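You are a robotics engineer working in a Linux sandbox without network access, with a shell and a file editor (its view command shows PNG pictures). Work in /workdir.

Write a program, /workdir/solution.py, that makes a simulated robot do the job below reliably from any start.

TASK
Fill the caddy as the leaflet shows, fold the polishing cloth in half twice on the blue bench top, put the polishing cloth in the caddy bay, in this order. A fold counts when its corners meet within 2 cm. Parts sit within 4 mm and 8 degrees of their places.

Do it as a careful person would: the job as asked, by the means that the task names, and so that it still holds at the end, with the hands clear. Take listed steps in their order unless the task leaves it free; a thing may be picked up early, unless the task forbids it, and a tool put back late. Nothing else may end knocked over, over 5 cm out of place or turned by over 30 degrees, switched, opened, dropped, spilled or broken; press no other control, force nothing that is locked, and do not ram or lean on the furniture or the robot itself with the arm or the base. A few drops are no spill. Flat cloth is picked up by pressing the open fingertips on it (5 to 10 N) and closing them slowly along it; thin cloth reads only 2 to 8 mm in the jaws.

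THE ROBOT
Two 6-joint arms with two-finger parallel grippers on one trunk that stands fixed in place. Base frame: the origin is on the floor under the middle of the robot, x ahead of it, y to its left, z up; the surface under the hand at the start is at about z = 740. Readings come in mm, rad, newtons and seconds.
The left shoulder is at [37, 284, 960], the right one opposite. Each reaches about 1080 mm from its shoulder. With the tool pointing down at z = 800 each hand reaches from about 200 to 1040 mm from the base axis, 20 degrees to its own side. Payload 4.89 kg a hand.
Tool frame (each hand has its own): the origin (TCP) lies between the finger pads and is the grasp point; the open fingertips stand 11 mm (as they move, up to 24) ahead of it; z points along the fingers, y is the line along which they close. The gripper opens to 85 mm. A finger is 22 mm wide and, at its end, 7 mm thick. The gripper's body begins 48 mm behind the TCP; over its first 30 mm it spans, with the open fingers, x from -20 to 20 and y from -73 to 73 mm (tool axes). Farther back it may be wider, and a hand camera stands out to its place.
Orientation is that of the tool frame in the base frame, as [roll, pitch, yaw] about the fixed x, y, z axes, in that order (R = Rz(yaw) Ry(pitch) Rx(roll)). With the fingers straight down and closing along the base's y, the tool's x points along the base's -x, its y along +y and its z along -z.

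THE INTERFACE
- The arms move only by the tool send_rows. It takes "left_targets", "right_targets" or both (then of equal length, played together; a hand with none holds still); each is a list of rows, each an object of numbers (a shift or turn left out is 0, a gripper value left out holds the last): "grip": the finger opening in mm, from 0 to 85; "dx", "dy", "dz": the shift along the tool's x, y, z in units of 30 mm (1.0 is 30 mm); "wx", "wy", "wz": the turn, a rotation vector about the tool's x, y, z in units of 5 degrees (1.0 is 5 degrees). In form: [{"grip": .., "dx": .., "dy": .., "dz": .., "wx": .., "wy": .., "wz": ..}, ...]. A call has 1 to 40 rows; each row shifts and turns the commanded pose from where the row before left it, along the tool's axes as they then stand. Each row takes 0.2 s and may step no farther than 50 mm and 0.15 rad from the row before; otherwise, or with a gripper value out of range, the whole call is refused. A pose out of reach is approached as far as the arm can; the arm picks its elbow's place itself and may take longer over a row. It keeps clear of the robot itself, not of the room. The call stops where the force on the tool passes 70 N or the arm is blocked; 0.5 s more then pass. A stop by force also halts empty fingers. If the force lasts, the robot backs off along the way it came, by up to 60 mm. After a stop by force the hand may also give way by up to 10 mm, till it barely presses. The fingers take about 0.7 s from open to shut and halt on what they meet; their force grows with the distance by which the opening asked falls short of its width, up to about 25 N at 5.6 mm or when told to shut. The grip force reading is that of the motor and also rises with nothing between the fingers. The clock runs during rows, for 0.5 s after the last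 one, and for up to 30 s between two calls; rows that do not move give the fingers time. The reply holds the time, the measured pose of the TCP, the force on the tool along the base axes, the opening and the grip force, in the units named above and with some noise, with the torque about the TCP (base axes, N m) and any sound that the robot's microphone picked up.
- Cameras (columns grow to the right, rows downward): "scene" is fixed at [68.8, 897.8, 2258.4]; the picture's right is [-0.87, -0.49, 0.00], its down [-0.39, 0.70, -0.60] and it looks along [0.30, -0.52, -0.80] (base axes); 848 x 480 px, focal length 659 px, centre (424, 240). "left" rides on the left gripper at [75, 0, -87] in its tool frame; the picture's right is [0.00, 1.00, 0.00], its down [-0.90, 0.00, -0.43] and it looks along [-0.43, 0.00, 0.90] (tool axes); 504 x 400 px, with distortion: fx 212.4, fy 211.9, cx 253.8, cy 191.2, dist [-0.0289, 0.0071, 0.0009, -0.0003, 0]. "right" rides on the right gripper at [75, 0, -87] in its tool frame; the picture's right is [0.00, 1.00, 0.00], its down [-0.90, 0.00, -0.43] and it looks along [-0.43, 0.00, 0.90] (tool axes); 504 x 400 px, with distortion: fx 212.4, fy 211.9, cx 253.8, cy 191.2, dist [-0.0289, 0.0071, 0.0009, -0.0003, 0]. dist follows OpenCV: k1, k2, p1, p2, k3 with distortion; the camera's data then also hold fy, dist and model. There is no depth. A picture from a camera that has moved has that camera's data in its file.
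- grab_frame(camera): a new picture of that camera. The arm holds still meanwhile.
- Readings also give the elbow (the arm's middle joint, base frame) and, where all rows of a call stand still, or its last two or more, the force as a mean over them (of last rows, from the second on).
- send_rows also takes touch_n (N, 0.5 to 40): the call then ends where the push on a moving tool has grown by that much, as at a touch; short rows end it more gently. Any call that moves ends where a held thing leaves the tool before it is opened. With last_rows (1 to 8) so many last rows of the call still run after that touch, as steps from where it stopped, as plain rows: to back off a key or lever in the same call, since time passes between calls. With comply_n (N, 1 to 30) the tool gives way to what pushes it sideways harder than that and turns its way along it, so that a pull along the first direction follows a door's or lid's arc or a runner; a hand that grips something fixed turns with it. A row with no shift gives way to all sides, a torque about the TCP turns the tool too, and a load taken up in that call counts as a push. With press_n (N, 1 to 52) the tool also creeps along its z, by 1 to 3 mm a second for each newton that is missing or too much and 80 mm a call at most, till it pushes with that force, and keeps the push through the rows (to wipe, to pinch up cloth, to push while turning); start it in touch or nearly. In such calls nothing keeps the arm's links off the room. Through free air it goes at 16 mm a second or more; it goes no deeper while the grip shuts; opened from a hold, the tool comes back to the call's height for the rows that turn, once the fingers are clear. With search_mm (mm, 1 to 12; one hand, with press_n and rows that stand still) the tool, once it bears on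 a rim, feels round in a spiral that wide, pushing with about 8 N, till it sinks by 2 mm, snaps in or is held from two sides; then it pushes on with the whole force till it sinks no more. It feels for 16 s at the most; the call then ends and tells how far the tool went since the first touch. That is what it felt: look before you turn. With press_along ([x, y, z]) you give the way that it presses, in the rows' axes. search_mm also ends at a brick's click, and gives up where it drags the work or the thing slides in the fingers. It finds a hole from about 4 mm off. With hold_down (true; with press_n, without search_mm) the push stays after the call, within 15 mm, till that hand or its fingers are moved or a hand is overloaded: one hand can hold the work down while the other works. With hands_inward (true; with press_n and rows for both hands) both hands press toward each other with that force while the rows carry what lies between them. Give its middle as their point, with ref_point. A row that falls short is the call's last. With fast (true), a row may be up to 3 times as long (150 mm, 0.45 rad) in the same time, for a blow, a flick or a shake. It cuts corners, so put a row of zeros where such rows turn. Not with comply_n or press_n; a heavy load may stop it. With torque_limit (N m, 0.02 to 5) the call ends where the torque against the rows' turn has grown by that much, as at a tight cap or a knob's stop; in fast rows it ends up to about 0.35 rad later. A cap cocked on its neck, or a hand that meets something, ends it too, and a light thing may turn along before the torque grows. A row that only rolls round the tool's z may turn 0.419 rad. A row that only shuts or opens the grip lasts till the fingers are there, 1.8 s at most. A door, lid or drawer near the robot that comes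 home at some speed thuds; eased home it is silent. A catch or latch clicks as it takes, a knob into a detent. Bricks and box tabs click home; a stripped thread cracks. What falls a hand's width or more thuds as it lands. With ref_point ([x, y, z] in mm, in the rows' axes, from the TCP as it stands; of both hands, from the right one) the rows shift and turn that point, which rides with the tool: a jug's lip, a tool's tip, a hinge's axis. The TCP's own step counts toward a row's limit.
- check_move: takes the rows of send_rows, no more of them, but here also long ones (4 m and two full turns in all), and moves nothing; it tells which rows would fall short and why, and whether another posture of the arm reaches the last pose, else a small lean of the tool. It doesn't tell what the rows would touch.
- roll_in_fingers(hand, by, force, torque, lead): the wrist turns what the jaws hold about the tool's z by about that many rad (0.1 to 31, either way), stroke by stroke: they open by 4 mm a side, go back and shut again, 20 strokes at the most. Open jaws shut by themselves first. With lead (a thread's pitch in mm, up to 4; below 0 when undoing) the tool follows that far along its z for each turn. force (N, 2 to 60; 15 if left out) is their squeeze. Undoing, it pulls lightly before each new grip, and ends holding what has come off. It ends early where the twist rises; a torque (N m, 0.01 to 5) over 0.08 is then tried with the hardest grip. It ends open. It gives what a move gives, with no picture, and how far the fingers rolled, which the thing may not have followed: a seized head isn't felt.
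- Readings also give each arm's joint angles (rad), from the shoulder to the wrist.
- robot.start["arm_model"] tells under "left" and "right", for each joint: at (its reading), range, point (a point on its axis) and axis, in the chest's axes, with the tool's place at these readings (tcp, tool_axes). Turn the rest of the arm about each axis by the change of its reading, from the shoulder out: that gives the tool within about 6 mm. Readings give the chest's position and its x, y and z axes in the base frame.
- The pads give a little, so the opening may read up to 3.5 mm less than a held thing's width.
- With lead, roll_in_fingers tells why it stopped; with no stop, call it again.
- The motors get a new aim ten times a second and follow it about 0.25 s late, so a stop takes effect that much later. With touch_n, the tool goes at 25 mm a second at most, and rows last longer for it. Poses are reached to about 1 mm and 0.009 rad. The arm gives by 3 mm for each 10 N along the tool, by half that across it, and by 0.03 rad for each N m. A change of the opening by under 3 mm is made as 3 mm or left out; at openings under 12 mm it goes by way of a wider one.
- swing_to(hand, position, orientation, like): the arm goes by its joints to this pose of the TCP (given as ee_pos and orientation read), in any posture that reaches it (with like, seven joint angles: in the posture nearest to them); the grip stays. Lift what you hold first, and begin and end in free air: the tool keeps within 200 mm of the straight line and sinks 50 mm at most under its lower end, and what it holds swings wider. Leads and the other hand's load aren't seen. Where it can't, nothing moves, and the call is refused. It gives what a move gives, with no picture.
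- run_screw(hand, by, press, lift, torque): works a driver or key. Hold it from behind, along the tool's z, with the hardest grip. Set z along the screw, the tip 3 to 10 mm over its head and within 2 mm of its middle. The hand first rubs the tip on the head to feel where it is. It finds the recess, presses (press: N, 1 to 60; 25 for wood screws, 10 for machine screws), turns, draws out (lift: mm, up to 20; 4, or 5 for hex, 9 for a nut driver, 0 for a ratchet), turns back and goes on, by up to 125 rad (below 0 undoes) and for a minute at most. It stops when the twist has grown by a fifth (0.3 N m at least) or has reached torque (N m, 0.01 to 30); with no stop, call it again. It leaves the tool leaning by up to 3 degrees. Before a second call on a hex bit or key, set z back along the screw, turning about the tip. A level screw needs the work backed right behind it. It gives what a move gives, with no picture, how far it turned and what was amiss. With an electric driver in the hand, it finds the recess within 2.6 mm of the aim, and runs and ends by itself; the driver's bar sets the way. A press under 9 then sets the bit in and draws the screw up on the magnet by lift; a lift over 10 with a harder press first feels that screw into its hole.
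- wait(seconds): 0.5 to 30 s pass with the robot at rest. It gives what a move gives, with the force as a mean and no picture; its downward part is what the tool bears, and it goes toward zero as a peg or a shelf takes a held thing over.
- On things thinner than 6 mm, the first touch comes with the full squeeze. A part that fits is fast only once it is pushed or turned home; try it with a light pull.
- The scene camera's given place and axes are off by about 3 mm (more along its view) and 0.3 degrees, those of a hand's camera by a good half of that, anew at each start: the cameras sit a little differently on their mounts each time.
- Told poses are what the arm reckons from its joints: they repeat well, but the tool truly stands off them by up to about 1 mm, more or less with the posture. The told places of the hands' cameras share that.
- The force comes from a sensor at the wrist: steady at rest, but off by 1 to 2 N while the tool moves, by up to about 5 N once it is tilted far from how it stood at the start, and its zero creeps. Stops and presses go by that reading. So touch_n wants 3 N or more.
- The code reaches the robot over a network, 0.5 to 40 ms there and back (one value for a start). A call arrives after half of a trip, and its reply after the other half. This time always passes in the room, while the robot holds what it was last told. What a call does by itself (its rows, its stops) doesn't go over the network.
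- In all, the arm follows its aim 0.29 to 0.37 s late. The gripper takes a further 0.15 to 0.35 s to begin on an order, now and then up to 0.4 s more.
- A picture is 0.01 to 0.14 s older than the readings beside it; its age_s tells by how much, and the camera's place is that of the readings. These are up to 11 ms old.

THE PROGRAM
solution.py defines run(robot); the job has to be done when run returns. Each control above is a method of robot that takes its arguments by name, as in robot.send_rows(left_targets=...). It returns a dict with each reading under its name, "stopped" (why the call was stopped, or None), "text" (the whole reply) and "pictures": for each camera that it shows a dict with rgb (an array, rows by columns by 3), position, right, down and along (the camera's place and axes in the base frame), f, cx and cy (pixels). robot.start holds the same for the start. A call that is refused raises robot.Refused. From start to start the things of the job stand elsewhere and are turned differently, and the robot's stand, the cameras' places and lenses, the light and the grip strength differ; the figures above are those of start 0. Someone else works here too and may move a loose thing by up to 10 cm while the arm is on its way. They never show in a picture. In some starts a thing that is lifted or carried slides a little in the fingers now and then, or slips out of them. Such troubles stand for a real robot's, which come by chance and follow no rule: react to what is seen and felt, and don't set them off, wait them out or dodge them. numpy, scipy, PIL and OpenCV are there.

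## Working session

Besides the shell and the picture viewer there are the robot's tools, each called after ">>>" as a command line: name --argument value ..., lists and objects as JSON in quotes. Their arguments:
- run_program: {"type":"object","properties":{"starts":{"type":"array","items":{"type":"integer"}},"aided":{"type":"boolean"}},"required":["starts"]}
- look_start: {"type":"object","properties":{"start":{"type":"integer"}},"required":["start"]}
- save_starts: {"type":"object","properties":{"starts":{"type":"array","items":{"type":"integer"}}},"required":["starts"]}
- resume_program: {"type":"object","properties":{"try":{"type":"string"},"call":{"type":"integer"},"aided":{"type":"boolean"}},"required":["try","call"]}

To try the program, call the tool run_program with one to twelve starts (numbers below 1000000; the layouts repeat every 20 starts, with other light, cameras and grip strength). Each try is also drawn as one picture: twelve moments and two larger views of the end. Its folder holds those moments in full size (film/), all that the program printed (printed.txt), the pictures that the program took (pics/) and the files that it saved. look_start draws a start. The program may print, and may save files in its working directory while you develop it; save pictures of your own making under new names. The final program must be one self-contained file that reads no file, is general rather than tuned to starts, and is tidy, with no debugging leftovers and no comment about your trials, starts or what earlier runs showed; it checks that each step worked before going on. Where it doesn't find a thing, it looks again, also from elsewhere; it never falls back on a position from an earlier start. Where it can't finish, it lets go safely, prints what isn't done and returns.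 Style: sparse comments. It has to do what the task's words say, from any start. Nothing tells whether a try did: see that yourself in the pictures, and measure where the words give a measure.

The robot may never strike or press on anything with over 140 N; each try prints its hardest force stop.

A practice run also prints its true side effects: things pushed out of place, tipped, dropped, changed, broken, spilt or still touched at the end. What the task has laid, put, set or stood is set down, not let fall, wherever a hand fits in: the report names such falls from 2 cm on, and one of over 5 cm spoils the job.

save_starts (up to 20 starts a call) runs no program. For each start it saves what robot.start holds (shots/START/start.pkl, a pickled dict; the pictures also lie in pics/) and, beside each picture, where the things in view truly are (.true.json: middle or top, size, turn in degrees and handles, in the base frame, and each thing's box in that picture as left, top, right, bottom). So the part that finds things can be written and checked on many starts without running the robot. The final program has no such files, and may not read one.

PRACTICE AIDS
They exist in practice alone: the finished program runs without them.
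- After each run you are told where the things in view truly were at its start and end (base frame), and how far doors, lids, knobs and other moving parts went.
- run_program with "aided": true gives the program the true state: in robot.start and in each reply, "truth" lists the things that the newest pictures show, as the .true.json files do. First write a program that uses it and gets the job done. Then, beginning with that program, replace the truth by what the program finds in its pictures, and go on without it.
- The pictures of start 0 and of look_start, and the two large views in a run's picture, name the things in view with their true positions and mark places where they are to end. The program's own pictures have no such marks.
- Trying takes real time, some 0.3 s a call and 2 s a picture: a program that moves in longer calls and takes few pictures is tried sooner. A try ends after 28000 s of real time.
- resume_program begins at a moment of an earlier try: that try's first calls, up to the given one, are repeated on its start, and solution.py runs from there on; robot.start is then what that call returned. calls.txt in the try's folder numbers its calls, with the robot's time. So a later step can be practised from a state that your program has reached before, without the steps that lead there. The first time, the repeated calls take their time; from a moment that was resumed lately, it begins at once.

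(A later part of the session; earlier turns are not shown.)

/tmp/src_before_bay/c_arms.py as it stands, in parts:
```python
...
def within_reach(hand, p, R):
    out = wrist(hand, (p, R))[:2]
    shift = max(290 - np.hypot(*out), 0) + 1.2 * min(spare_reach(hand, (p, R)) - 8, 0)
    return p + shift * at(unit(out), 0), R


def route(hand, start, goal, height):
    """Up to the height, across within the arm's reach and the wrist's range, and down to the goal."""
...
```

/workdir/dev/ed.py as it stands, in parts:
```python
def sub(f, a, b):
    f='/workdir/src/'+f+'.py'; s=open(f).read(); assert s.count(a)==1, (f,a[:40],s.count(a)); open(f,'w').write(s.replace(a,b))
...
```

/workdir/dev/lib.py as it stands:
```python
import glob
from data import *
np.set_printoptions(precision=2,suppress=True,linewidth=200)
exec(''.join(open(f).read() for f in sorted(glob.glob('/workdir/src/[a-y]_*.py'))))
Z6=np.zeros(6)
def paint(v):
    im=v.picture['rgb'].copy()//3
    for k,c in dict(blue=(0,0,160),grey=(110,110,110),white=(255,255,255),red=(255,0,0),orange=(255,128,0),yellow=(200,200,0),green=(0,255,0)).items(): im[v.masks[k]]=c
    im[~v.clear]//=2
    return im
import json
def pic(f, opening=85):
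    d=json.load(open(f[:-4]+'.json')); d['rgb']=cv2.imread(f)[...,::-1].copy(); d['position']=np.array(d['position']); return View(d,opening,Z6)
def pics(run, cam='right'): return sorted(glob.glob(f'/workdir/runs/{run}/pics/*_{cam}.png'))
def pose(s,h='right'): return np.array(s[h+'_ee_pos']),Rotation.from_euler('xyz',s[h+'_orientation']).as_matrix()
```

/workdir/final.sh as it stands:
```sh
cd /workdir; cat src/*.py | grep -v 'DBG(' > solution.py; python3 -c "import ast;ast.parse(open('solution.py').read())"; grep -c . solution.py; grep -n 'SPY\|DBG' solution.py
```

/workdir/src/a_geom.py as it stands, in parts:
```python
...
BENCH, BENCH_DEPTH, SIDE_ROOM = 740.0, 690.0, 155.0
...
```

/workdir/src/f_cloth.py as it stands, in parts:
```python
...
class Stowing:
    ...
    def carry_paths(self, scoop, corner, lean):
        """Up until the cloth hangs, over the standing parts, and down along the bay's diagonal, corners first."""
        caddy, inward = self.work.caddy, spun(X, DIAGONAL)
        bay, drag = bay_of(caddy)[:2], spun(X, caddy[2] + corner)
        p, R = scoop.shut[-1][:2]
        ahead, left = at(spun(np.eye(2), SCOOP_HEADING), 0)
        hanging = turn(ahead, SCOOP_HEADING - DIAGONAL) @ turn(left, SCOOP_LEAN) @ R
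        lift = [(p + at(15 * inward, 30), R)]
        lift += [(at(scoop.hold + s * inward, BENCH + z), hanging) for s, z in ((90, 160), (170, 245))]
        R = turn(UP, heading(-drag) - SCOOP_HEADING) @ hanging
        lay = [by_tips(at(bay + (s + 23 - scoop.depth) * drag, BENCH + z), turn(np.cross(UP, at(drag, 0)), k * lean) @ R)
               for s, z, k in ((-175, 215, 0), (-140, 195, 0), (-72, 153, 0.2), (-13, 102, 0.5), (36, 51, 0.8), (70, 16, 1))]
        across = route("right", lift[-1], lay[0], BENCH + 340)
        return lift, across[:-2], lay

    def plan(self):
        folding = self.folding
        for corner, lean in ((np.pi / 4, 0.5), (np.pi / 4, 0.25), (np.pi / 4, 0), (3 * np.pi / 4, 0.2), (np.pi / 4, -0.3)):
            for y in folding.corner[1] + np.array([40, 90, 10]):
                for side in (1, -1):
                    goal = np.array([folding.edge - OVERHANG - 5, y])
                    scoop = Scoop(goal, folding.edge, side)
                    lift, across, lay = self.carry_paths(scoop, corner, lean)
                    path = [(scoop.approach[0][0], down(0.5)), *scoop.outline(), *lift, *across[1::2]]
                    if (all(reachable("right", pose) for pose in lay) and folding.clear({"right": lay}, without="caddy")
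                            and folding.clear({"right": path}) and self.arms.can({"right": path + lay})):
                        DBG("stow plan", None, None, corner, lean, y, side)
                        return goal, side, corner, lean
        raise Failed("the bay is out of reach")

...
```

```bash
cd /workdir && cat src/a_geom.py src/c_arms.py src/z_run.py; cat dev/t8.py dev/ed.py
```

```text
"""Fills the caddy, folds the polishing cloth twice and lays it in the caddy's bay (mm, rad, N)."""
from contextlib import suppress
from itertools import product

import cv2
import numpy as np
from scipy.ndimage import map_coordinates
from scipy.optimize import least_squares
from scipy.spatial import ConvexHull
from scipy.spatial.transform import Rotation

HANDS = ("left", "right")
SIDE = {"left": 1, "right": -1}
X, Y = np.eye(2)
UP = np.array([0.0, 0.0, 1.0])
BENCH, BENCH_DEPTH, SIDE_ROOM = 740.0, 690.0, 155.0

# In the leaflet's order. hole: place along the caddy's row; grasp: TCP height over the part's foot;
# warm_foot: whether the foot is less blue than the top.
FIELDS = ("colour", "radius", "shoulder", "cap", "height", "hole", "grasp", "warm_foot")
PARTS = {name: dict(zip(FIELDS, values)) for name, values in {
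    "polish bottle": ("orange", 20, 74, 11.5, 98, -77.9, 65, True),
    "green dauber": ("green", 15, 57, 11.5, 64, -20.0, 55, False),
    "white dauber": ("white", 15, 57, 11.5, 64, 33.8, 55, True),
    "hole gauge": ("red", 10, 50, 6, 63, 82.9, 54, True),
}.items()}
CADDY, BAY = np.array([210.0, 270.0]), np.array([200.0, 195.0])
CADDY_TOP, CADDY_FLOOR = BENCH + 30, BENCH + 4
HOLE_ROW, BAY_MIDDLE = 100.35, -32.5
LEAFLET_WIDTH = 420.0


class Failed(Exception):
    pass


class Slipped(Failed):
    pass


class Blocked(Failed):
    pass


def unit(v):
    return np.asarray(v, float) / np.linalg.norm(v)


def at(xy, z):
    xy = np.asarray(xy, float)[..., :2]
    return np.concatenate([xy, np.full(xy.shape[:-1] + (1,), z, float)], -1)


def heading(v):
    return float(np.arctan2(v[1], v[0]))


def wrap(angle, period=2 * np.pi):
    return (angle + period / 2) % period - period / 2


def spun(xy, angle):
    c, s = np.cos(angle), np.sin(angle)
    return np.asarray(xy, float) @ [[c, s], [-s, c]]


def turn(axis, angle):
    return Rotation.from_rotvec(unit(axis) * angle).as_matrix()


def down(yaw):
    """Tool pointing down, its camera looking toward the heading yaw."""
    return turn(UP, yaw) @ np.diag([-1.0, 1.0, -1.0])


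def apart(a, b):
    return float(np.hypot(a[0] - b[0], a[1] - b[1]))


def placed(points, pose):
    points = np.array(points, float)
    points[..., :2] = spun(points[..., :2], pose[2]) + pose[:2]
    return points


def rectangle(size):
    return np.array([[-1, -1], [1, -1], [1, 1], [-1, 1]]) * np.asarray(size) / 2


def within(points, size, pose):
    return bool(np.all(np.abs(spun(points - pose[:2], -pose[2])) < size / 2))


def circle(radius, n=24):
    angles = np.arange(n) * 2 * np.pi / n
    return radius * np.c_[np.cos(angles), np.sin(angles)]


def part_shape(name, xy, foot=BENCH, top=None):
    """Points of the part's hull, standing, or lying with its top toward the given heading."""
    p = PARTS[name]
    rings = ((p["radius"], 0), (p["radius"], p["shoulder"]), (p["cap"], p["height"]))
    points = np.vstack([at(circle(r), z) for r, z in rings])
    if top is not None:
        points = points[:, ::-1] + [-p["height"] / 2, 0, p["radius"]]
    return placed(points + foot * UP, [*xy, top or 0])


def box_shape(size, height, pose):
    return placed(np.vstack([at(rectangle(size), BENCH + z) for z in (0, height)]), pose)


def caddy_shape(pose):
    return box_shape(CADDY, CADDY_TOP - BENCH, pose)


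def caddy_walls(pose):
    """The block with the holes and the bay's three thin walls."""
    (w, d), block = CADDY, CADDY[1] - BAY[1] - 5
    boxes = ((w, block, 0, d - block), (w, 5, 0, 5 - d), (5, d, w - 5, 0), (5, d, 5 - w, 0))
    return [placed(box_shape((a, b), CADDY_TOP - BENCH, (x / 2, y / 2, 0)), pose) for a, b, x, y in boxes]


def bay_of(caddy):
    return np.r_[placed([0, BAY_MIDDLE], caddy), caddy[2]]


def leaflet_shape(foot):
    section = ((0, 0), (135, 265), (195, 0))
    return placed([[x, s * LEAFLET_WIDTH / 2, BENCH + z] for x, z in section for s in (-1, 1)], foot)


def hole_of(name, caddy):
    return placed([PARTS[name]["hole"], HOLE_ROW], caddy)


SHOULDERS = {hand: np.array([60.0, 420.0 * SIDE[hand], 960.0]) for hand in HANDS}


def tip(opening):
    """How far the fingertips stand ahead of the TCP."""
    return float(np.interp(opening, [0, 20, 40, 55, 70, 85], [24.3, 24, 22.5, 20.3, 16.6, 11]))


def wrist(hand, pose):
    return pose[0] - 242 * pose[1][:, 2] - SHOULDERS[hand]


def straight_yaw(hand, pose):
    """The arm's heading: the tool's yaw with the last joint at the middle of its range."""
    w = wrist(hand, pose)
    return heading(w) + SIDE[hand] * np.arcsin(min(133 / np.hypot(w[0], w[1]), 1))


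def yaw_of(hand, pose):
    _, _, z, w = Rotation.from_matrix(pose[1] @ down(0).T).as_quat()
    middle = straight_yaw(hand, pose)
    return middle + wrap(2 * np.arctan2(z, w) - middle)


def wrist_axle(hand, pose):
    """Both ends of the axle at the forearm's end, from the shoulder; the second lies in the arm's plane."""
    across = at(spun(Y, straight_yaw(hand, pose)), 0)
    inner = wrist(hand, pose) - 100 * unit(np.cross(pose[1][:, 2], across))
    return np.array([inner, inner + 133 * SIDE[hand] * across])


def spare_reach(hand, pose):
    return 817 - np.linalg.norm(wrist_axle(hand, pose)[1])


def reachable(hand, pose):
    return (spare_reach(hand, pose) > 8 and np.hypot(*wrist(hand, pose)[:2]) > 280
            and abs(yaw_of(hand, pose) - straight_yaw(hand, pose)) < 2.85)


def hand_spheres(hand, pose, opening):
    """Spheres (x, y, z, radius) that cover fingers, gripper, camera and wrist."""
    w, t = opening / 2, tip(opening)
    finger = [(x, w + 4, t - 4, 4) for x in (-7, 7)] + [(x, w + 8, t - 27, 8) for x in (-4, 4)]
    finger += [(0, w + 15, t - 52, 15), (0, w + 13, -66, 20), (0, 22, -68, 20)]
    body = [(0, 0, -68, 20), (0, 0, -110, 42), (0, 0, -160, 45), (0, 0, -205, 45), (0, 0, -242, 60),
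            (-42, 0, -122, 20), (80, 0, -100, 25), (52, 0, -112, 14)]
    spheres = np.vstack([finger, np.array(finger) * [1, -1, 1, 1], body])
    return np.r_[np.c_[pose[0] + spheres[:, :3] @ pose[1].T, spheres[:, 3]],
                 np.c_[SHOULDERS[hand] + wrist_axle(hand, pose), [75, 75]]]


def lowest(spheres):
    return (spheres[:, 2] - spheres[:, 3]).min()


def within_reach(hand, p, R):
    out = wrist(hand, (p, R))[:2]
    shift = max(290 - np.hypot(*out), 0) + 1.2 * min(spare_reach(hand, (p, R)) - 8, 0)
    return p + shift * at(unit(out), 0), R


def route(hand, start, goal, height):
    """Up to the height, across within the arm's reach and the wrist's range, and down to the goal."""
    yaws = [yaw_of(hand, pose) for pose in (start, goal)]
    tilts = [Rotation.from_matrix(pose[1] @ down(yaw).T).as_rotvec() for pose, yaw in zip((start, goal), yaws)]
    ends = [at(pose[0], max(pose[0][2], height)) for pose in (start, goal)]
    path = []
    for k in np.linspace(0, 1, 2 + int(max(apart(*ends) / 85, abs(yaws[1] - yaws[0]) / 0.55))):
        p, yaw, tilt = ((1 - k) * a + k * b for a, b in (ends, yaws, tilts))
        path.append(within_reach(hand, p, Rotation.from_rotvec(tilt).as_matrix() @ down(yaw)))
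    lift = [within_reach(hand, p + min(end[2] - p[2], 65) * UP, R) for (p, R, *_), end in zip((start, goal), ends)]
    return [lift[0], *path[:-1], (*path[-1], *goal[2:]), lift[1], goal]


class Arms:
    """Moves the hands through poses (position, rotation[, opening]) in the base frame."""

    def __init__(self, robot):
        self.robot, self.state = robot, robot.start
        self.mount = {hand: np.zeros(6) for hand in HANDS}

    def pose(self, hand):
        return (np.array(self.state[hand + "_ee_pos"], float),
                Rotation.from_euler("xyz", self.state[hand + "_orientation"]).as_matrix())

    def opening(self, hand):
        return self.state[hand + "_opening"]

    def look(self, hand):
        return View(self.robot.grab_frame(camera=hand)["pictures"][hand], self.opening(hand), self.mount[hand])

    def rows(self, paths, step, spin):
        now = {hand: self.pose(hand) for hand in paths}
        rows = {hand: [] for hand in paths}
        for k in range(max(map(len, paths.values()))):
            goal = {hand: path[min(k, len(path) - 1)] for hand, path in paths.items()}
            shift = {hand: goal[hand][0] - now[hand][0] for hand in paths}
            twist = {hand: Rotation.from_matrix(now[hand][1].T @ goal[hand][1]).as_rotvec() for hand in paths}
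            n = 1 + int(max(max(np.linalg.norm(shift[h]) / step, np.linalg.norm(twist[h]) / spin) for h in paths))
            for hand in paths:
                for i in range(n):
                    R = now[hand][1] @ Rotation.from_rotvec(twist[hand] * i / n).as_matrix()
                    values = (*(R.T @ shift[hand] / n / 30), *(np.degrees(twist[hand]) / n / 5), *goal[hand][2:])
                    rows[hand].append(dict(zip(("dx", "dy", "dz", "wx", "wy", "wz", "grip"), map(float, values))))
            now = goal
        return rows

    def send(self, rows, **options):
        """Plays the rows; returns True if a touch that was asked for ended them."""
        for i in range(0, max(map(len, rows.values())), 40):
            self.state = self.robot.send_rows(**{h + "_targets": r[i:i + 40] for h, r in rows.items()}, **options)
            stop = self.state["stopped"]
            if stop and "left the tool" in stop:
                raise Slipped(stop)
            if stop and ("as was asked" in stop or "search_mm" in options):
                return True
            if stop or "short by" in self.state["text"]:
                raise Blocked(stop or "a pose is out of reach")
        return False

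    def go(self, paths, step=45, **options):
        return self.send(self.rows(paths, step, 0.14), **options)

    def move(self, hand, *path, **options):
        return self.go({hand: path}, **options)

    def grip(self, hand, opening):
        self.send({hand: [{"grip": float(opening)}]})

    def release(self, openings):
        for _ in range(2):
            with suppress(Slipped):
                self.send({hand: [{"grip": float(opening)}] for hand, opening in openings.items()})
                return

    def can(self, paths):
        try:
            reply = self.robot.check_move(**{h + "_targets": r for h, r in self.rows(paths, 400, 1.0).items()})
        except self.robot.Refused:
            return False
        return not any("fall short" in key for key in reply)


def attempt(work, step, tries):
    troubles = 0
    while troubles < tries:
        try:
            step(troubles > 0)
            return True
        except Failed as why:
            print("trouble:", why)
            troubles += 0.3 if isinstance(why, Slipped) and work.holder else 1
            if isinstance(why, Slipped):
                work.holder = None
            if isinstance(why, Blocked):
                work.shunned += work.chosen
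            work.back_off(*HANDS)
    return False


def run(robot):
    work = Workplace(robot)
    fillings, folding = [Filling(work, name) for name in PARTS], Folding(work)
    stowing = Stowing(folding)
    steps = [("find the caddy", lambda again: (work.survey(), work.measure_caddy()), 3)]
    steps += [(f"stand the {filling.name} in its hole", filling.run, 7) for filling in fillings]
    steps += [("fold the cloth once", folding.first_fold, 4), ("fold it again", lambda again: folding.second_fold(), 1),
              ("put it in the bay", stowing.run, 3), ("settle it there", lambda again: stowing.settle(), 1)]
    while steps and attempt(work, *steps[0][1:]):
        steps.pop(0)
    with suppress(Failed):
        if work.holder:
            fillings[len(work.seated)].set_down()
    with suppress(Failed):
        work.park(*HANDS)
    if steps:
        print("not done:", "; ".join(step[0] for step in steps))
from lib import *
class FakeRobot:
    start=load(0)
import lib; lib.DBG=lambda *a: print(*np.round(a[3:],2),end=' ')
for n in range(20):
    T=layout_truth(n); w=Workplace(FakeRobot); w.caddy=np.array(T['caddy']); w.seated=list(PARTS); w.bench=np.array([[T['xe'],T['by']-650],[T['xe']+700,T['by']+650]])
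    w.leaflet=np.array([T['xe']+475,T['by'],0]); w.arms.can=lambda p: True
    f=Folding(w); f.edge=T['xe']; c=T['cloth'][:,:2]; nl,nr,fr,fl=c
    ahead,left=(fl+fr-nl-nr)/2,(nl+fl-nr-fr)/2; f.width=f.length=320
    spots = {hand: c.mean(0) + SIDE[hand] * (left / 2 - INSET * unit(left)) for hand in HANDS}
    try:
        yaw=heading(ahead)-np.pi/2; f.plan(spots,yaw); print(n,':',f.corner[1],f.yaw,f.lean,round(lowest(hand_spheres('left',f.strip_paths(spots,yaw)[1]['left'][-1],3)[14:])-740),end=' | '); Stowing(f).plan(); print(end='; ')
    except Failed as e: print(n,e)
def sub(f, a, b):
    f='/workdir/src/'+f+'.py'; s=open(f).read(); assert s.count(a)==1, (f,a[:40],s.count(a)); open(f,'w').write(s.replace(a,b))
def between(f, a, z, b):
    f='/workdir/src/'+f+'.py'; s=open(f).read(); i=s.index(a); j=s.index(z,i+1) if z else len(s); open(f,'w').write(s[:i]+b+s[j:])
```

```bash
cd /workdir && cat src/d_bench.py src/e_parts.py
```

```text
YAWS = np.arange(24) * np.pi / 12


class Workplace:
    """What stands on the bench, and hand moves that keep clear of it."""

    def __init__(self, robot):
        self.arms = Arms(robot)
        self.bench = self.leaflet = self.caddy = None
        self.places, self.seated, self.views = {}, [], []
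        self.holder, self.chosen, self.shunned = None, [], []

    def shapes(self, without=None):
        shapes = {name: part_shape(name, xy) for name, xy in self.places.items()}
        shapes.update({name: part_shape(name, hole_of(name, self.caddy), CADDY_FLOOR) for name in self.seated})
        if self.leaflet is not None:
            shapes["leaflet"] = leaflet_shape(self.leaflet)
        return [shape for name, shape in shapes.items() if name != without]

    def blobs(self, view, name):
        return blobs(view, name, self.bench, self.caddy, self.shapes(name))

    def floor_at(self, xy):
        return CADDY_FLOOR if within(xy, CADDY, self.caddy) else BENCH

    def gauge(self, without=None):
        """A function that tells how far spheres stay from the things on the bench and the walls around it."""
        shapes = self.shapes(without)
        if self.caddy is not None and without != "caddy":
            shapes += caddy_walls(self.caddy)
        if self.bench is not None:
            (front, right), (_, left) = self.bench
            shapes.append(box_shape((100, 3000), 900, (front + BENCH_DEPTH + 50, 0, 0)))
            shapes += [box_shape((3000, 100), 900, (0, y, 0)) for y in (right - SIDE_ROOM - 50, left + SIDE_ROOM + 50)]
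        hulls = [ConvexHull(shape).equations for shape in shapes]
        return lambda s: min([((s[:, :3] @ e[:, :3].T + e[:, 3]).max(1) - s[:, 3]).min() for e in hulls], default=99)

    def way(self, hand, goal):
        room, start, loaded = self.gauge(), self.arms.pose(hand), hand == self.holder
        for height in (145, 185, 250, 340):
            path = route(hand, start, goal, BENCH + height)
            spheres = [hand_spheres(hand, pose, self.arms.opening(hand)) for pose in path[1:-2]]
            spheres += [[*(p - 45 * UP), 25] for p, *_ in path[1:-2] if loaded]
            if room(np.vstack(spheres)) > 12:
                break
        return path

    def travel(self, hand, goal):
        self.arms.move(hand, *self.way(hand, goal), step=35 if hand == self.holder else 45)

    def park(self, *hands):
        goals = {hand: (np.array([380, 560 * SIDE[hand], BENCH + 245]), down(0)) for hand in hands}
        paths = {h: self.way(h, goal) for h, goal in goals.items() if apart(self.arms.pose(h)[0], goal[0]) > 20}
        if paths:
            self.arms.go(paths)

    def back_off(self, *hands):
        """Opens the hands, unless one holds a part, and lifts them off the work."""
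        arms = self.arms
        for hand in hands:
            with suppress(Failed):
                if hand != self.holder:
                    arms.release({hand: min(arms.opening(hand) + 16, 85)})
                p, R = arms.pose(hand)
                if p[2] < BENCH + 130:
                    p = p - 25 * R[:, 2]
                    arms.move(hand, *(within_reach(hand, q, R) for q in (p, at(p, BENCH + 140))), step=15)

    def stroke(self, hand, start, end, step=8):
        """Presses lightly with the fingertips on what lies under them and takes it along."""
        arms, (p, R) = self.arms, start
        arms.move(hand, (p + 22 * UP, R), step=25)
        arms.move(hand, (p - 23 * UP, R), step=3, touch_n=3)
        arms.move(hand, (at(end[0], arms.pose(hand)[0][2]), end[1]), step=step, press_n=3)
        arms.move(hand, (at(end[0], p[2] + 72), end[1]))

    def choose(self, hand, options, opening, without=None, least=1):
        """Of (cost, poses) options, the poses that the hand reaches with the most room; None if there are none."""
        room, yaw, ranked = self.gauge(without), yaw_of(hand, self.arms.pose(hand)), []
        for cost, poses in options:
            p, R = poses[0]
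            shunned = any(apart(p, q) < 60 and np.linalg.norm(R - S) < 0.8 for q, S in self.shunned)
            if not shunned and all(reachable(hand, pose) for pose in poses):
                spheres = np.vstack([hand_spheres(hand, pose, opening) for pose in poses])
                gap = room(spheres)
                if gap > least and lowest(spheres) > BENCH:
                    ranked.append((cost + 2 * abs(yaw_of(hand, poses[0]) - yaw) - min(gap, 25), poses))
        for _, poses in sorted(ranked, key=lambda option: option[0])[:12]:
            if poses[0][1][2, 2] < -0.99 or self.arms.can({hand: self.way(hand, poses[0]) + poses[1:]}):
                self.chosen = poses[:1]
                return poses
        return None

    def look_at(self, hand, point, distance, yaws=YAWS, ahead=0):
        """A view from above the point, which lies that far ahead of the camera."""
        options = []
        for lean in (0, 0.25, -0.25, 0.5, -0.5):
            for R in (down(yaw) @ turn([0, 1, 0], lean) for yaw in yaws):
                options.append((100 * abs(lean), [(point - R @ [75 - ahead, 0, distance - 87], R)]))
        poses = self.choose(hand, options, 85)
        if poses is None:
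            raise Failed(f"the {hand} hand can't look at {np.round(point)}")
        self.travel(hand, poses[0] if hand == self.holder else (*poses[0], 85))
        return self.arms.look(hand)

    def survey(self, wanted=()):
        """Finds the bench, leaflet, caddy and loose parts from above, from more places if one is missing."""
        arms = self.arms
        self.views, expected = [], set(wanted)
        for depth, y, yaw in ((None, 280, 0), (350, 280, 0), (200, 470, 0.9), (380, 430, -0.9), (230, 230, -1.3)):
            x = 400 if depth is None or self.bench is None else self.bench[0][0] + depth
            goals = {h: (np.array([min(x, 820), y * SIDE[h], BENCH + 360]), down(yaw * SIDE[h]), 85) for h in HANDS}
            arms.go({hand: self.way(hand, goals[hand][:2 if hand == self.holder else 3]) for hand in HANDS})
            self.views += [arms.look(hand) for hand in HANDS]
            self.bench = find_bench(self.views)
            if depth and self.bench is not None and self.read_views() and expected <= {*self.places, *self.seated}:
                return
        raise Failed("not found: " + (", ".join(expected - {*self.places, *self.seated}) or "the caddy"))

    def read_views(self):
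        self.leaflet, self.places = find_leaflet(self.views, self.bench), {}
        caddy = find_caddy(self.views, self.bench, self.caddy)
        if caddy is None:
            return False
        self.caddy = caddy
        for name in ("polish bottle", "green dauber", "hole gauge", "white dauber"):
            found = [blob for view in self.views for blob in self.blobs(view, name)]
            if found and name not in self.seated:
                self.places[name] = max(found, key=lambda blob: blob[1])[0]
        return True

    def measure_caddy(self):
        """Views from opposite sides give the caddy's exact pose and the right camera's mounting error."""
        self.park("left")
        views = [self.look_at("right", at(self.caddy, CADDY_TOP), 310, self.caddy[2] + YAWS[::12])]
        caddy, agreed, _ = fit_outline(views, caddy_shape, self.caddy)
        if agreed < 0.6:
            raise Failed("the caddy isn't where it was seen")
        self.caddy = max((caddy, caddy + [0, 0, np.pi]), key=lambda pose: hole_contrast(views[0], pose))
        row = at(placed([0, HOLE_ROW - 20], self.caddy), CADDY_TOP)
        middle = straight_yaw("right", (row, down(0)))
        for yaw in (middle - 1.5, middle + 1.5):
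            views.append(self.look_at("right", row, 220, yaw + np.array([0, -0.3, 0.3])))
        caddy, agreed, mount = fit_outline(views, caddy_shape, self.caddy, (10, 5, 3, 3), calibrate=True)
        if agreed < 0.75 or np.abs(mount[:3]).max() > 9:
            raise Failed("the views of the caddy disagree")
        self.caddy, self.arms.mount["right"] = caddy, mount

    def follow_caddy(self):
        """Finds the caddy anew, as it may have been moved; returns a view of its holes."""
        for _ in range(3):
            view = self.look_at("right", at(self.caddy, CADDY_TOP), 280, self.caddy[2] + YAWS[::12], 40)
            caddy, agreed, _ = fit_outline([view], caddy_shape, self.caddy)
            DBG("follow", None, None, float(agreed), float(caddy_misfit(view, caddy)), caddy[:2] - self.caddy[:2])
            if agreed - caddy_misfit(view, caddy) / 2 > 0.55:
                self.caddy = caddy
                return view
            self.survey()
        raise Failed("the caddy isn't where it was seen")

    def free_spots(self, hands):
        """Bare places on the bench within these hands' reach and away from its edge, the best first."""
        cells = grid(self.bench[0] - 20, self.bench[1], 10)
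        bare = np.uint8(share(self.views, "blue", at(cells, BENCH)) > 0.5)
        far = np.max([np.linalg.norm(cells - SHOULDERS[hand][:2], axis=-1) for hand in hands], axis=0)
        merit = np.minimum(10 * cv2.distanceTransform(bare, cv2.DIST_L2, 5), 70) - 0.6 * np.maximum(far - 850, 0)
        merit += 0.2 * np.minimum(cells[..., 0] - self.bench[0][0], 150) - 0.02 * np.abs(far - 600)
        spots = []
        for _ in range(6):
            spots.append(cells.reshape(-1, 2)[merit.argmax()])
            merit[np.linalg.norm(cells - spots[-1], axis=-1) < 50] = -np.inf
        return spots


class Filling:
    """Stands one part in its hole, after setting it upright within the right hand's reach if need be."""

    def __init__(self, work, name):
        self.work, self.arms, self.name, self.part = work, work.arms, name, PARTS[name]
        self.width = 2 * self.part["radius"]
        self.upright = self.foot = None

    def run(self, again):
        work, name = self.work, self.name
        if work.holder:
            self.set_down()
        if again and self.is_seated():
            return
        if again or name not in work.places:
            work.survey([name])
        for _ in range(4):
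            xy = work.places[name]
            hand, other = HANDS if apart(xy, SHOULDERS["right"]) > 885 and xy[1] > 0 else HANDS[::-1]
            work.park(other)
            if self.pick(hand) and hand == "right":
                return self.insert()
            self.set_down()
        raise Failed(f"the {name} doesn't stay upright")

    def locate(self, hand):
        work, name = self.work, self.name
        for _ in range(4):
            aim = work.places[name]
            view = work.look_at(hand, at(aim, BENCH + 60), 190)
            near = sorted((xy for xy, _ in work.blobs(view, name)), key=lambda xy: apart(xy, aim))
            found = measure_part(view, name, near[0], work.caddy, work.shapes(name)) if near else None
            if found is None or apart(found[0], aim) > 150:
                break
            if within(found[0], CADDY, work.caddy) and not within(found[0], BAY, bay_of(work.caddy)):
                raise Failed(f"the {name} lies on top of the caddy")
            work.places[name] = found[0]
            if apart(found[0], aim) < 15:
                return found
        raise Failed(f"the {name} isn't where it was seen")

    def grasps(self, xy, top):
        """(cost, poses) options; a lying part is taken at a slant, so that a quarter turn stands it up."""
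        floor = self.work.floor_at(xy)
        if top is None:
            p, over = at(xy, floor + self.part["grasp"]), (self.part["height"] - self.part["grasp"] + 40) * UP
            return [(60 * abs(lean), [(p + over, R), (p, R)]) for lean in (0, 0.25, -0.25, 0.5, -0.5)
                    for R in (down(yaw) @ turn([0, 1, 0], lean) for yaw in YAWS)]
        options = []
        for side, least in ((1, 0.65), (-1, 0.35)):
            for lean in np.arange(0.1, 1.2, 0.15):
                R = down(top + np.pi * (side < 0)) @ turn([0, 1, 0], side * lean)
                p = at(xy - 4 * spun(X, top), floor + 3) - R @ [-11 * side, 0, tip(self.width)]
                options.append((20 * abs(lean - 0.8) + 25 * (lean < least), [(p + 70 * UP, R), (p, R)]))
        return options

    def roll_aside(self, hand, xy, top):
        """Rolls a lying part under the fingertips, away from what it lies against."""
        work, room = self.work, self.work.gauge(self.name)
        away = max((top - np.pi / 2, top + np.pi / 2), key=lambda k: room(np.r_[xy + spun(40 * X, k), BENCH, 0][None]))
        z = work.floor_at(xy) + self.width + tip(16)
        options = [(2 * s, [(at(xy + spun(k * X, away), z), down(away)) for k in (s, 16 - s)]) for s in (-7, -3, 1, 4)]
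        poses = work.choose(hand, options + [(c, [(p, down(away + np.pi)) for p, _ in o]) for c, o in options], 16, self.name)
        if poses:
            work.travel(hand, (poses[0][0] + 30 * UP, poses[0][1], 16))
            work.stroke(hand, *poses, step=3)
        return bool(poses)

    def find_grasp(self, hand):
        for _ in range(6):
            xy, top = self.locate(hand)
            for opening in (self.width + 28, self.width + 10):
                poses = self.work.choose(hand, self.grasps(xy, top), opening, self.name, 1 if top is None else 6)
                if poses:
                    return xy, top, poses, opening
            self.work.shunned = []
            if top is None or not self.roll_aside(hand, xy, top):
                break
        raise Failed(f"no room to grasp the {self.name}")

    def pick(self, hand):
        """Returns whether the part stood upright."""
        work, arms, name = self.work, self.arms, self.name
        xy, top, poses, opening = self.find_grasp(hand)
        work.travel(hand, (*poses[0], opening))
        core = 0.6 * part_shape(name, xy, top=top) + 0.4 * at(xy, BENCH + 20)
        view = arms.look(hand)
        if np.mean(share([view], "blue", core) + share([view], "yellow", core)) > 0.3:
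            raise Failed(f"the {name} has moved")
        if arms.move(hand, poses[1], step=5, touch_n=6):
            raise Blocked(f"the fingers met something beside the {name}")
        arms.grip(hand, 0)
        if abs(arms.opening(hand) - self.width + 1) > 4:
            raise Failed(f"the {name} isn't in the jaws")
        p, R = arms.pose(hand)
        feet = [(at(xy, work.floor_at(xy)), R)]
        if top is not None:
            foot = at(xy - self.part["height"] / 2 * spun(X, top), work.floor_at(xy) + self.part["radius"])
            feet.insert(0, (foot, turn(at(spun(Y, top), 0), -np.pi / 2) @ R))
        # Taken too steeply to be stood up, a lying part is first laid where there is more room.
        for foot, self.upright in feet:
            self.foot = R.T @ (foot - p) * [1, 0, 1]
            if lowest(hand_spheres(hand, self.standing(at(xy, BENCH), 0), self.width + 16)[:-2]) > BENCH + 2:
                break
        work.holder = hand
        del work.places[name]
        return top is None

    def standing(self, foot, spin):
        """The hand's pose with the held part upright and its foot at the given point."""
        R = turn(UP, spin) @ self.upright
        return foot - R @ self.foot, R

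    def foot_height(self):
        p, R = self.arms.pose(self.work.holder)
        return (p + R @ self.foot)[2]

    def let_go(self):
        hand, self.work.holder = self.work.holder, None
        self.arms.release({hand: self.width + 16})
        p, R = self.arms.pose(hand)
        self.arms.move(hand, (p + 65 * UP, R), step=15)

    def set_down(self):
        work, arms, hand = self.work, self.arms, self.work.holder
        for xy in work.free_spots({hand, "right"}):
            options = [(0, [self.standing(at(xy, BENCH + z), spin) for z in (65, 30, 0)]) for spin in YAWS]
            poses = work.choose(hand, options, self.width + 16)
            if poses:
                work.travel(hand, poses[1])
                arms.move(hand, (poses[2][0] - 10 * UP, poses[2][1]), step=3, touch_n=4)
                DBG("set", self, hand, xy, self.foot_height())
                if self.foot_height() < BENCH + 24:
                    work.places[self.name] = xy
                    return self.let_go()
        raise Failed(f"no room to set the {self.name} down")

    def over_hole(self):
        """Brings the part over its hole; returns the hand's spin."""
        work = self.work
        hole, square = hole_of(self.name, work.caddy), work.caddy[2] - heading(self.upright[:, 0])
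        options = [(6 * abs(np.sin(k)), [self.standing(at(hole, CADDY_FLOOR + z), square + k) for z in (51, 8)])
                   for k in YAWS]
        poses = work.choose("right", options, self.width + 16)
        if poses is None:
            raise Failed(f"the hole for the {self.name} is out of reach")
        work.travel("right", poses[0])
        return heading(poses[0][1][:, 0]) - heading(self.upright[:, 0])

    def insert(self):
        work, arms = self.work, self.arms
        spin = self.over_hole()
        if caddy_misfit(arms.look("right"), work.caddy) > 0.1:
            work.follow_caddy()
            spin = self.over_hole()
        hole = hole_of(self.name, work.caddy)
        path = [self.standing(at(hole, z), spin) for z in (CADDY_TOP + 18, CADDY_FLOOR - 6)]
        arms.move("right", *path, step=2.5, touch_n=3.5)
        first = self.foot_height()
        if first > CADDY_FLOOR + 18:
            along = list(map(float, -arms.pose("right")[1][2]))
            arms.send({"right": [{}] * 10}, press_n=8, search_mm=5, press_along=along)
        DBG("in", self, "right", first - CADDY_FLOOR, self.foot_height() - CADDY_FLOOR)
        if self.foot_height() > max(CADDY_FLOOR + 21, first - 20):
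            raise Failed(f"the {self.name} didn't go into its hole")
        self.let_go()
        if not self.is_seated():
            raise Failed(f"the {self.name} isn't seen in its hole")

    def is_seated(self):
        self.work.park("left")
        if shows_seated(self.work.follow_caddy(), self.name, self.work.caddy):
            self.work.places.pop(self.name, None)
            self.work.seated.append(self.name)
        return self.name in self.work.seated
```

```bash
cd /workdir && cat src/b_see.py; cat dev/t12.py
```

```text
class View:
    """A hand camera's picture, sorted by colour; the blue bench serves as white balance."""

    def __init__(self, picture, opening, mount):
        self.picture, self.mount = picture, mount
        rgb = cv2.GaussianBlur(picture["rgb"].astype(np.float32), (0, 0), 0.8) + 4
        row, column = np.indices(rgb.shape[:2])
        row, column = (row - picture["cy"]) / picture["f"], (column - picture["cx"]) / picture["f"]
        self.clear = (row < 0.125) | ((row < 0.6) & (np.abs(column) < (opening / 2 - 3) / 130))
        blue = np.log(rgb[..., 2] / rgb[..., 0])
        lit = rgb[..., 1] > 55
        bench = np.median(rgb[lit & (np.abs(blue - np.percentile(blue[lit], 96)) < 0.16)], axis=0)
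        rgb = rgb / bench * np.float32([0.82, 1, 1.21])
        a, b = np.log(rgb[..., 0] / rgb[..., 1]), np.log(rgb[..., 2] / rgb[..., 1])
        hue, strength = np.degrees(np.arctan2(b, a)), np.hypot(a, b)
        self.light = rgb[..., 1]
        self.blueness = rgb[..., 2] - rgb[..., 0]
        blue = (b - a > 0.2) & (a < 0)
        grey = (strength < 0.2) & ~blue
        self.masks = {
            "blue": blue,
            "grey": grey,
            "white": grey & (self.light > 0.85),
            "red": (strength > 0.28) & (hue > -18) & (hue < 40),
            "orange": (strength > 0.5) & (hue > -64) & (hue < -30),
            "yellow": (strength > 0.33) & (hue > -94) & (hue < -66),
            "green": (strength > 0.35) & (hue > -135) & (hue < -96),
        }

    def frame(self, mount=None):
        mount = self.mount if mount is None else mount
        axes = np.array([self.picture[k] for k in ("right", "down", "along")], float)
        return self.picture["position"] + mount[:3] @ axes, Rotation.from_rotvec(mount[3:] / 1000).as_matrix() @ axes

    def project(self, points, mount=None):
        eye, axes = self.frame(mount)
        local = (points - eye) @ axes.T
        x, y = np.moveaxis(local[..., :2] / np.maximum(local[..., 2:], 1), -1, 0)
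        k1, k2, p1, p2, k3 = self.picture["dist"]
        r = np.minimum(x * x + y * y, 3)
        gain = 1 + r * (k1 + r * (k2 + r * k3)) + 2 * (p1 * np.clip(y, -2, 2) + p2 * np.clip(x, -2, 2))
        return np.stack([self.picture["f"] * (x * gain + p2 * r) + self.picture["cx"],
                         self.picture["fy"] * (y * gain + p1 * r) + self.picture["cy"]], -1)

    def ground(self, pixels, z):
        p = self.picture
        lens = np.array([[p["f"], 0, p["cx"]], [0, p["fy"], p["cy"]], [0, 0, 1]])
        flat = cv2.undistortPoints(np.array(pixels, float).reshape(-1, 1, 2), lens, np.array(p["dist"], float))
        eye, axes = self.frame()
        rays = at(flat[:, 0], 1) @ axes
        return (eye + rays * (z - eye[2]) / np.minimum(rays[:, 2:], -0.01))[:, :2]

    def sample(self, image, pixels):
        return map_coordinates(image.astype(np.float32), [pixels[..., 1], pixels[..., 0]], order=1)


def grid(low, high, cell):
    return np.stack(np.meshgrid(*[np.arange(a, b, cell) for a, b in zip(low, high)], indexing="ij"), -1).astype(float)


def share(views, colour, points):
    """For each point, the share of the views that show the colour there; 0 where none sees it."""
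    seen = hits = 0
    for view in views:
        pixels = view.project(points)
        seen = seen + view.sample(view.clear, pixels)
        hits = hits + view.sample(view.masks[colour] & view.clear, pixels)
    return hits / np.maximum(seen, 1)


def outline_edges(view, shape, reach):
    """Points on a convex shape's silhouette (as vertex weights), and where the bench begins beside each."""
    pixels = view.project(shape)
    hull = ConvexHull(pixels).vertices
    weights, normals = [], []
    for i, j in zip(hull, np.roll(hull, -1)):
        n = int(np.ceil(np.linalg.norm(shape[j] - shape[i]) / 4))
        for t in (np.arange(n) + 0.5) / n:
            weights.append(np.bincount([i, j], [1 - t, t], len(shape)))
            normals.append(spun(unit(pixels[j] - pixels[i]), -np.pi / 2))
    weights, normals = np.array(weights), np.array(normals)
    steps = np.arange(-reach - 3, reach + 3.1, 0.5)
    start = view.project(weights @ shape)
    lines = start[:, None] + steps[:, None] * normals[:, None]
    profile = view.sample(view.blueness, lines)
    rise = np.gradient(profile, axis=1)
    jump = (profile[:, 9:-3] - profile[:, 3:-9]) * (view.sample(view.masks["blue"], lines)[:, 12:] > 0.5)
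    peak = np.argmax(jump, axis=1) + 6
    weight = np.maximum(rise, 0) ** 2 * (np.abs(steps - steps[peak, None]) <= 2.5) + 1e-12
    found = start + normals * (weight @ steps / weight.sum(1))[:, None]
    seen = view.sample(view.clear, lines).min(1) > 0.99
    good = seen & (jump.max(1) > 0.08)
    return weights[good], normals[good], found[good], seen.sum()


def fit_outline(views, shape_at, pose, reaches=(10, 5, 3), calibrate=False):
    """Returns the fitted pose, the share of the visible outline that agrees, and the camera's mounting error."""
    n = len(pose)
    state = np.r_[pose, views[0].mount] if calibrate else np.array(pose, float)
    for reach in reaches:
        if calibrate:
            for view in views:
                view.mount = state[n:]
        edges = [outline_edges(view, shape_at(state[:n]), reach) for view in views]
        if sum(len(e[0]) for e in edges) < 8:
            return state[:n], 0.0, views[0].mount

        def misses(s):
            shape, mount = shape_at(s[:n]), s[n:] if calibrate else None
            return np.concatenate([((view.project(weights @ shape, mount) - found) * normals).sum(1)
                                   for view, (weights, normals, found, _) in zip(views, edges)])

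        state = least_squares(lambda s: np.r_[misses(s), 0.3 * s[n:]], state, loss="cauchy",
                              f_scale=reach / 5, x_scale="jac").x
    agreed = (np.abs(misses(state)) < 1.5).sum() / sum(e[3] for e in edges)
    return state[:n], agreed, state[n:] if calibrate else views[0].mount


def find_bench(views):
    """The low and the high corner of the bench top, as far as it is seen."""
    cells = grid((150, -900), (1300, 900), 5)
    blue = opened(share(views, "blue", at(cells, BENCH)) > 0.6, 3)
    count, labels, stats, _ = cv2.connectedComponentsWithStats(blue)
    points = cells[np.isin(labels, [i for i in range(1, count) if stats[i, cv2.CC_STAT_AREA] > 1500])]
    return np.percentile(points, [0.2, 99.8], axis=0) if len(points) else None


def find_box(views, bench, size, z, yaws):
    """Pose and score of the grey rectangle that is best surrounded by bench or cloth."""
    cells = grid(bench[0], bench[1], 5)
    grey, blue, yellow = (share(views, colour, at(cells, z)) for colour in ("grey", "blue", "yellow"))
    offsets = grid((-250, -250), (251, 251), 5)
    best = None, -np.inf
    for yaw in yaws:
        beyond = (np.abs(spun(offsets, -yaw)) - np.asarray(size) / 2).max(-1)
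        inside, ring = beyond < 0, (beyond > 5) & (beyond < 30)
        score = sum(cv2.filter2D(image, -1, kernel / kernel.sum(), borderType=cv2.BORDER_CONSTANT)
                    for image, kernel in ((grey - blue - yellow, inside), (blue + yellow, ring)))
        if score.max() > best[1]:
            best = np.r_[cells.reshape(-1, 2)[score.argmax()], yaw], score.max()
    return best


def find_leaflet(views, bench):
    pose, score = find_box(views, bench, (50, LEAFLET_WIDTH), BENCH + 10, np.radians(np.arange(-20, 21, 2)))
    return np.r_[placed([-25, 0], pose), pose[2]] if score > 1 else None


def find_caddy(views, bench, before):
    """The caddy's pose; of its two ways round, the one nearer to its pose before."""
    yaws = np.radians(np.arange(-90, 90, 4)) + (0 if before is None else before[2])
    pose, score = find_box(views, bench, CADDY, CADDY_TOP - 5, yaws)
    pose, agreed, _ = fit_outline(views, caddy_shape, pose, (8, 5))
    return pose if score > 1.2 and agreed > 0.4 else None


def hole_contrast(view, caddy):
    """How much darker it is just inside the holes' rims than just outside."""
    rims = [np.vstack([at(hole_of(name, caddy) + circle(p["radius"] + d), CADDY_TOP) for name, p in PARTS.items()])
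            for d in (-2, 4)]
    inside, outside = (np.log(view.sample(view.light, view.project(rim)) + 0.05) for rim in rims)
    seen = np.minimum(*(view.sample(view.clear, view.project(rim)) for rim in rims)) > 0.99
    return np.mean(np.clip(outside - inside, -0.3, 0.3) * seen)


def silhouettes(view, shapes, margin=1):
    mask = np.zeros(view.clear.shape, np.uint8)
    for shape in shapes:
        outline = cv2.convexHull(np.int32(view.project(shape).clip(-5000, 5000).round()))
        cv2.fillConvexPoly(mask, outline, 1)
        cv2.polylines(mask, [outline], True, 1, margin)
    return mask > 0


def opened(mask, size):
    return cv2.morphologyEx(np.uint8(mask), cv2.MORPH_OPEN, np.ones((size, size)))


def loose_things(view, caddy, others):
    """What is neither bench, cloth, caddy nor one of the others; on the bay's plain floor, what has sharp edges."""
    free, on_caddy = view.clear & ~silhouettes(view, others, 4), silhouettes(view, [caddy_shape(caddy)], 4)
    mask = np.uint8(free & ~(view.masks["blue"] | view.masks["yellow"] | on_caddy))
    floor = free & on_caddy & ~silhouettes(view, caddy_walls(caddy) + others, 11)
    edges = cv2.findNonZero(opened(floor & (np.hypot(*np.gradient(np.log(view.light))) > 0.06), 2))
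    if edges is not None:
        cv2.fillConvexPoly(mask, cv2.convexHull(edges), 1)
    return mask > 0


def blobs(view, name, bench, caddy, others):
    """Rough places (xy, merit) of patches that have the part's colour and about its size."""
    part = PARTS[name]
    mask = view.masks[part["colour"]] & view.clear & ~silhouettes(view, others, 5)
    if part["colour"] == "white":
        mask &= loose_things(view, caddy, others)
    mask = opened(mask, {"white": 5, "red": 1}.get(part["colour"], 2))
    count, labels = cv2.connectedComponents(cv2.dilate(mask, np.ones((3, 3))))
    found, eye = [], view.frame()[0]
    for i in range(1, count):
        hull = cv2.convexHull(cv2.findNonZero(np.uint8(labels == i)))
        middle, size, _ = cv2.minAreaRect(np.float32(view.ground(hull, BENCH + 0.7 * part["shoulder"])))
        slant, width = apart(middle, eye) / (eye[2] - BENCH), min(size) / (2 * part["radius"])
        if 0.5 < width < 1.9 and max(size) < 2 * part["height"] and np.all((bench[0] < middle) & (middle < bench[1])):
            found.append((np.array(middle), -abs(np.log(width / 1.15)) - 0.3 * slant))
    return found


def measure_part(view, name, rough, caddy, others):
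    """From close above: (xy, None) if the part stands, (xy, heading of its top) if it lies, else None."""
    part, thing = PARTS[name], loose_things(view, caddy, others)
    if part["colour"] != "white":
        thing |= view.masks[part["colour"]]
    thing = cv2.morphologyEx(np.uint8(thing & view.clear), cv2.MORPH_CLOSE, np.ones((3, 3)))
    _, labels = cv2.connectedComponents(opened(thing, 9))
    under = labels[silhouettes(view, [part_shape(name, rough)]) & (labels > 0)]
    if not len(under):
        return None
    thing = labels == np.bincount(under).argmax()
    hull = cv2.convexHull(cv2.findNonZero(np.uint8(thing)))

    def overlap(shape):
        model = silhouettes(view, [shape]) & view.clear
        return (model & thing).sum() / (model | thing).sum()

    foot = np.array(cv2.minAreaRect(np.float32(view.ground(hull, BENCH + 0.7 * part["shoulder"])))[0])
    fitted, agreed, _ = fit_outline([view], lambda xy: part_shape(name, xy), foot, (6, 3))
    foot = fitted if agreed > 0.4 else foot
    level = BENCH + part["radius"]
    middle, size, angle = cv2.minAreaRect(np.float32(view.ground(hull, level)))
    top = np.radians(angle + 90 * (size[0] < size[1]))
    if overlap(part_shape(name, foot)) > max(overlap(part_shape(name, middle, top=top)), 0.55):
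        return foot, None
    ends = [view.project(at(placed(circle(4) * [1, 2] + (part["height"] / 2 - 9) * X, [*middle, t]), level + 8))
            for t in (top, top + np.pi)]
    tints = [np.mean(view.sample(view.blueness / view.light, end)) for end in ends]
    if (tints[0] > tints[1]) != part["warm_foot"]:
        top += np.pi
    return (np.array(middle), top) if overlap(part_shape(name, middle, top=top)) > 0.55 else None


def rim_of(corners):
    return np.vstack([np.linspace(a, b, 30) for a, b in zip(corners, np.roll(corners, 1, axis=0))])


def caddy_misfit(view, caddy):
    """The share of the caddy's rim along which the view shows it elsewhere."""
    return sum(share([view], colour, at(rim_of(placed(rectangle(CADDY + margin), caddy)), CADDY_TOP)).mean()
               for colour, margin in (("blue", -10), ("grey", 14)))


def shows_seated(view, name, caddy):
    """Whether a slanting view shows the part upright in its hole."""
    part, hole = PARTS[name], hole_of(name, caddy)
    if part["colour"] == "white":
        top, deck = (view.sample(view.light, view.project(at(hole + circle(r), z)))
                     for r, z in ((6, CADDY_FLOOR + part["height"]), (29, CADDY_TOP)))
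        return top.min() > np.median(deck)
    shape = np.maximum(part_shape(name, hole, CADDY_FLOOR), [-np.inf, -np.inf, CADDY_TOP])
    own, close, around = (silhouettes(view, [shape], margin) for margin in (1, 12, 50))
    colour = view.masks[part["colour"]]
    return (colour & close).sum() > 0.15 * own.sum() and (colour & around & ~close).sum() < 0.3 * own.sum()


def front_edge(view, near):
    """The x of the bench's front edge near the given place."""
    cells = grid(near - [25, 80], near + [25, 80], 0.5)
    profiles = cv2.blur(view.sample(view.blueness, view.project(at(cells, BENCH))), (9, 3))
    return float(np.median(cells[np.gradient(profiles, axis=0).argmax(0), 0, 0]))


def cloth_outline(views, middle, span, z=BENCH + 2, cell=1):
    cells = grid(middle[:2] - span, middle[:2] + span, cell)
    mask = opened(share(views, "yellow", at(cells, z)) > 0.5, 3)
    contours, _ = cv2.findContours(mask, cv2.RETR_EXTERNAL, cv2.CHAIN_APPROX_NONE)
    if not contours or max(map(cv2.contourArea, contours)) * cell ** 2 < 1000:
        raise Failed("the cloth isn't in view")
    column, row = max(contours, key=cv2.contourArea)[:, 0].T
    return cells[row, column]


def area(outline):
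    return cv2.contourArea(np.float32(outline))


def corner_of(outline, outward):
    """Where the two hems meet that end at the outline's farthest point in the given direction."""
    outline = np.roll(outline, -np.argmax(outline @ outward), axis=0)
    a, b = (cv2.fitLine(np.float32(hem), cv2.DIST_L2, 0, 0.01, 0.01)[:, 0] for hem in (outline[8:45], outline[-45:-8]))
    corner = a[2:] + a[:2] * np.linalg.lstsq(np.c_[a[:2], -b[:2]], b[2:] - a[2:], rcond=None)[0][0]
    return np.array(corner if apart(corner, outline[0]) < 9 else outline[0], float)


def corners_of(outline):
    """Near left, near right, far right and far left corner."""
    yaw = wrap(np.radians(cv2.minAreaRect(np.float32(outline))[2]), np.pi / 2)
    return np.array([corner_of(outline, spun(d, yaw)) for d in ([-1, 1], [-1, -1], [1, -1], [1, 1])])


def shows_cloth(views, corners):
    """Whether the views fit a cloth with these corners."""
    rim = rim_of(corners)
    out = rim - corners.mean(0)
    out *= 14 / np.linalg.norm(out, axis=1, keepdims=True)
    wrong = share(views, "blue", at(rim - out, BENCH + 2)) + share(views, "yellow", at(rim + out, BENCH + 2))
    return wrong.mean() < 0.08


from lib import *
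import lib
class FakeRobot: start=load(0)
T=layout_truth(12); w=Workplace(FakeRobot); w.caddy=np.array(T['caddy']); w.seated=list(PARTS); f=Folding(w); f.edge=T['xe']; s=Stowing(f)
for D in (0.87,0.64):
  lib.DIAGONAL=D
  for lean in (0.5,0.35,0.2):
    for side in (1,-1):
        sc=Scoop(np.array([f.edge-29,95]),f.edge,side); lift,ac,lay=s.carry_paths(sc,np.pi/4,lean); p,R=lay[-1]
        g=w.gauge('caddy'); g2=w.gauge()
        print(D,lean,side,[round(g(hand_spheres('right',q,o))) for q,o in ((lay[-2],5),(lay[-1],5),(lay[-1],20),((p-50*R[:,2],R),20))],round(g2(hand_spheres('right',lay[-1],20))),[int(reachable('right',q)) for q in lay],np.round([yaw_of('right',q)-straight_yaw('right',q) for q in lay[::5]],2),[round(np.hypot(*wrist('right',q)[:2])) for q in lay[::5]])
```

```bash
cd /workdir && python3 - <<'E'
exec(open('dev/ed.py').read())
sub('f_cloth','((np.pi / 4, 0.5), (np.pi / 4, 0.25), (np.pi / 4, 0),','((np.pi / 4, 0.38), (np.pi / 4, 0.2), (np.pi / 4, 0),')
sub('f_cloth','''        across = route("right", lift[-1], lay[0], BENCH + 340)
''','''        lay[0] = within_reach("right", *lay[0])
        across = route("right", lift[-1], lay[0], BENCH + 340)
''')
sub('f_cloth','OVERHANG - 5, y]','OVERHANG - 3, y]')
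E
cd dev && time python3 t8.py
```

```text
0 : 5.0 -0.15 0.3 61 | 0.79 0.38 45.0 -1.0 ; 1 : 30.0 -0.15 0 61 | 0.79 0.38 70.0 1.0 ; 2 : 30.0 -0.15 0 61 | 0.79 0.38 70.0 1.0 ; 3 : 30.0 -0.15 0 61 | 0.79 0.38 70.0 1.0 ; 4 : 30.0 -0.15 0.3 61 | 0.79 0.38 70.0 1.0 ; 5 : 30.0 -0.15 0.3 61 | 0.79 0.38 70.0 -1.0 ; 6 : 30.0 -0.15 0.3 61 | 0.79 0.38 70.0 1.0 ; 7 : 55.0 -0.15 0 61 | 0.79 0.38 95.0 1.0 ; 8 : 30.0 -0.15 0.3 61 | 0.79 0.38 70.0 1.0 ; 9 : 30.0 -0.15 0.3 61 | 0.79 0.38 70.0 1.0 ; 10 : 30.0 -0.15 0.3 61 | 0.79 0.38 70.0 1.0 ; 11 : 30.0 -0.15 0.3 61 | 0.79 0.38 70.0 1.0 ; 12 : 55.0 -0.15 0.3 61 | 0.79 0.38 95.0 1.0 ; 13 : 30.0 -0.15 0.3 61 | 0.79 0.38 70.0 1.0 ; 14 : 55.0 -0.15 0.3 61 | 0.79 0.38 95.0 1.0 ; 15 : 30.0 -0.15 0.3 61 | 0.79 0.38 70.0 -1.0 ; 16 : 30.0 -0.15 0.3 61 | 0.79 0.38 70.0 1.0 ; 17 : 30.0 -0.15 0.3 61 | 0.79 0.38 70.0 1.0 ; 18 : 30.0 -0.15 0.3 61 | 0.79 0.38 70.0 1.0 ; 19 : 105.0 -0.15 0 61 | 0.79 0.38 145.0 -1.0 ; 
real	0m3.018s
user	0m2.543s
sys	0m0.326s
```

```bash
cd /workdir && sh final.sh; python3 -m pyflakes solution.py 2>&1 | head; awk 'length>125' solution.py | wc -l; awk 'length>120' solution.py | wc -l; cp solution.py sol_v2.py
```

```text
1076
python3.13: No module named pyflakes
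2
7
```

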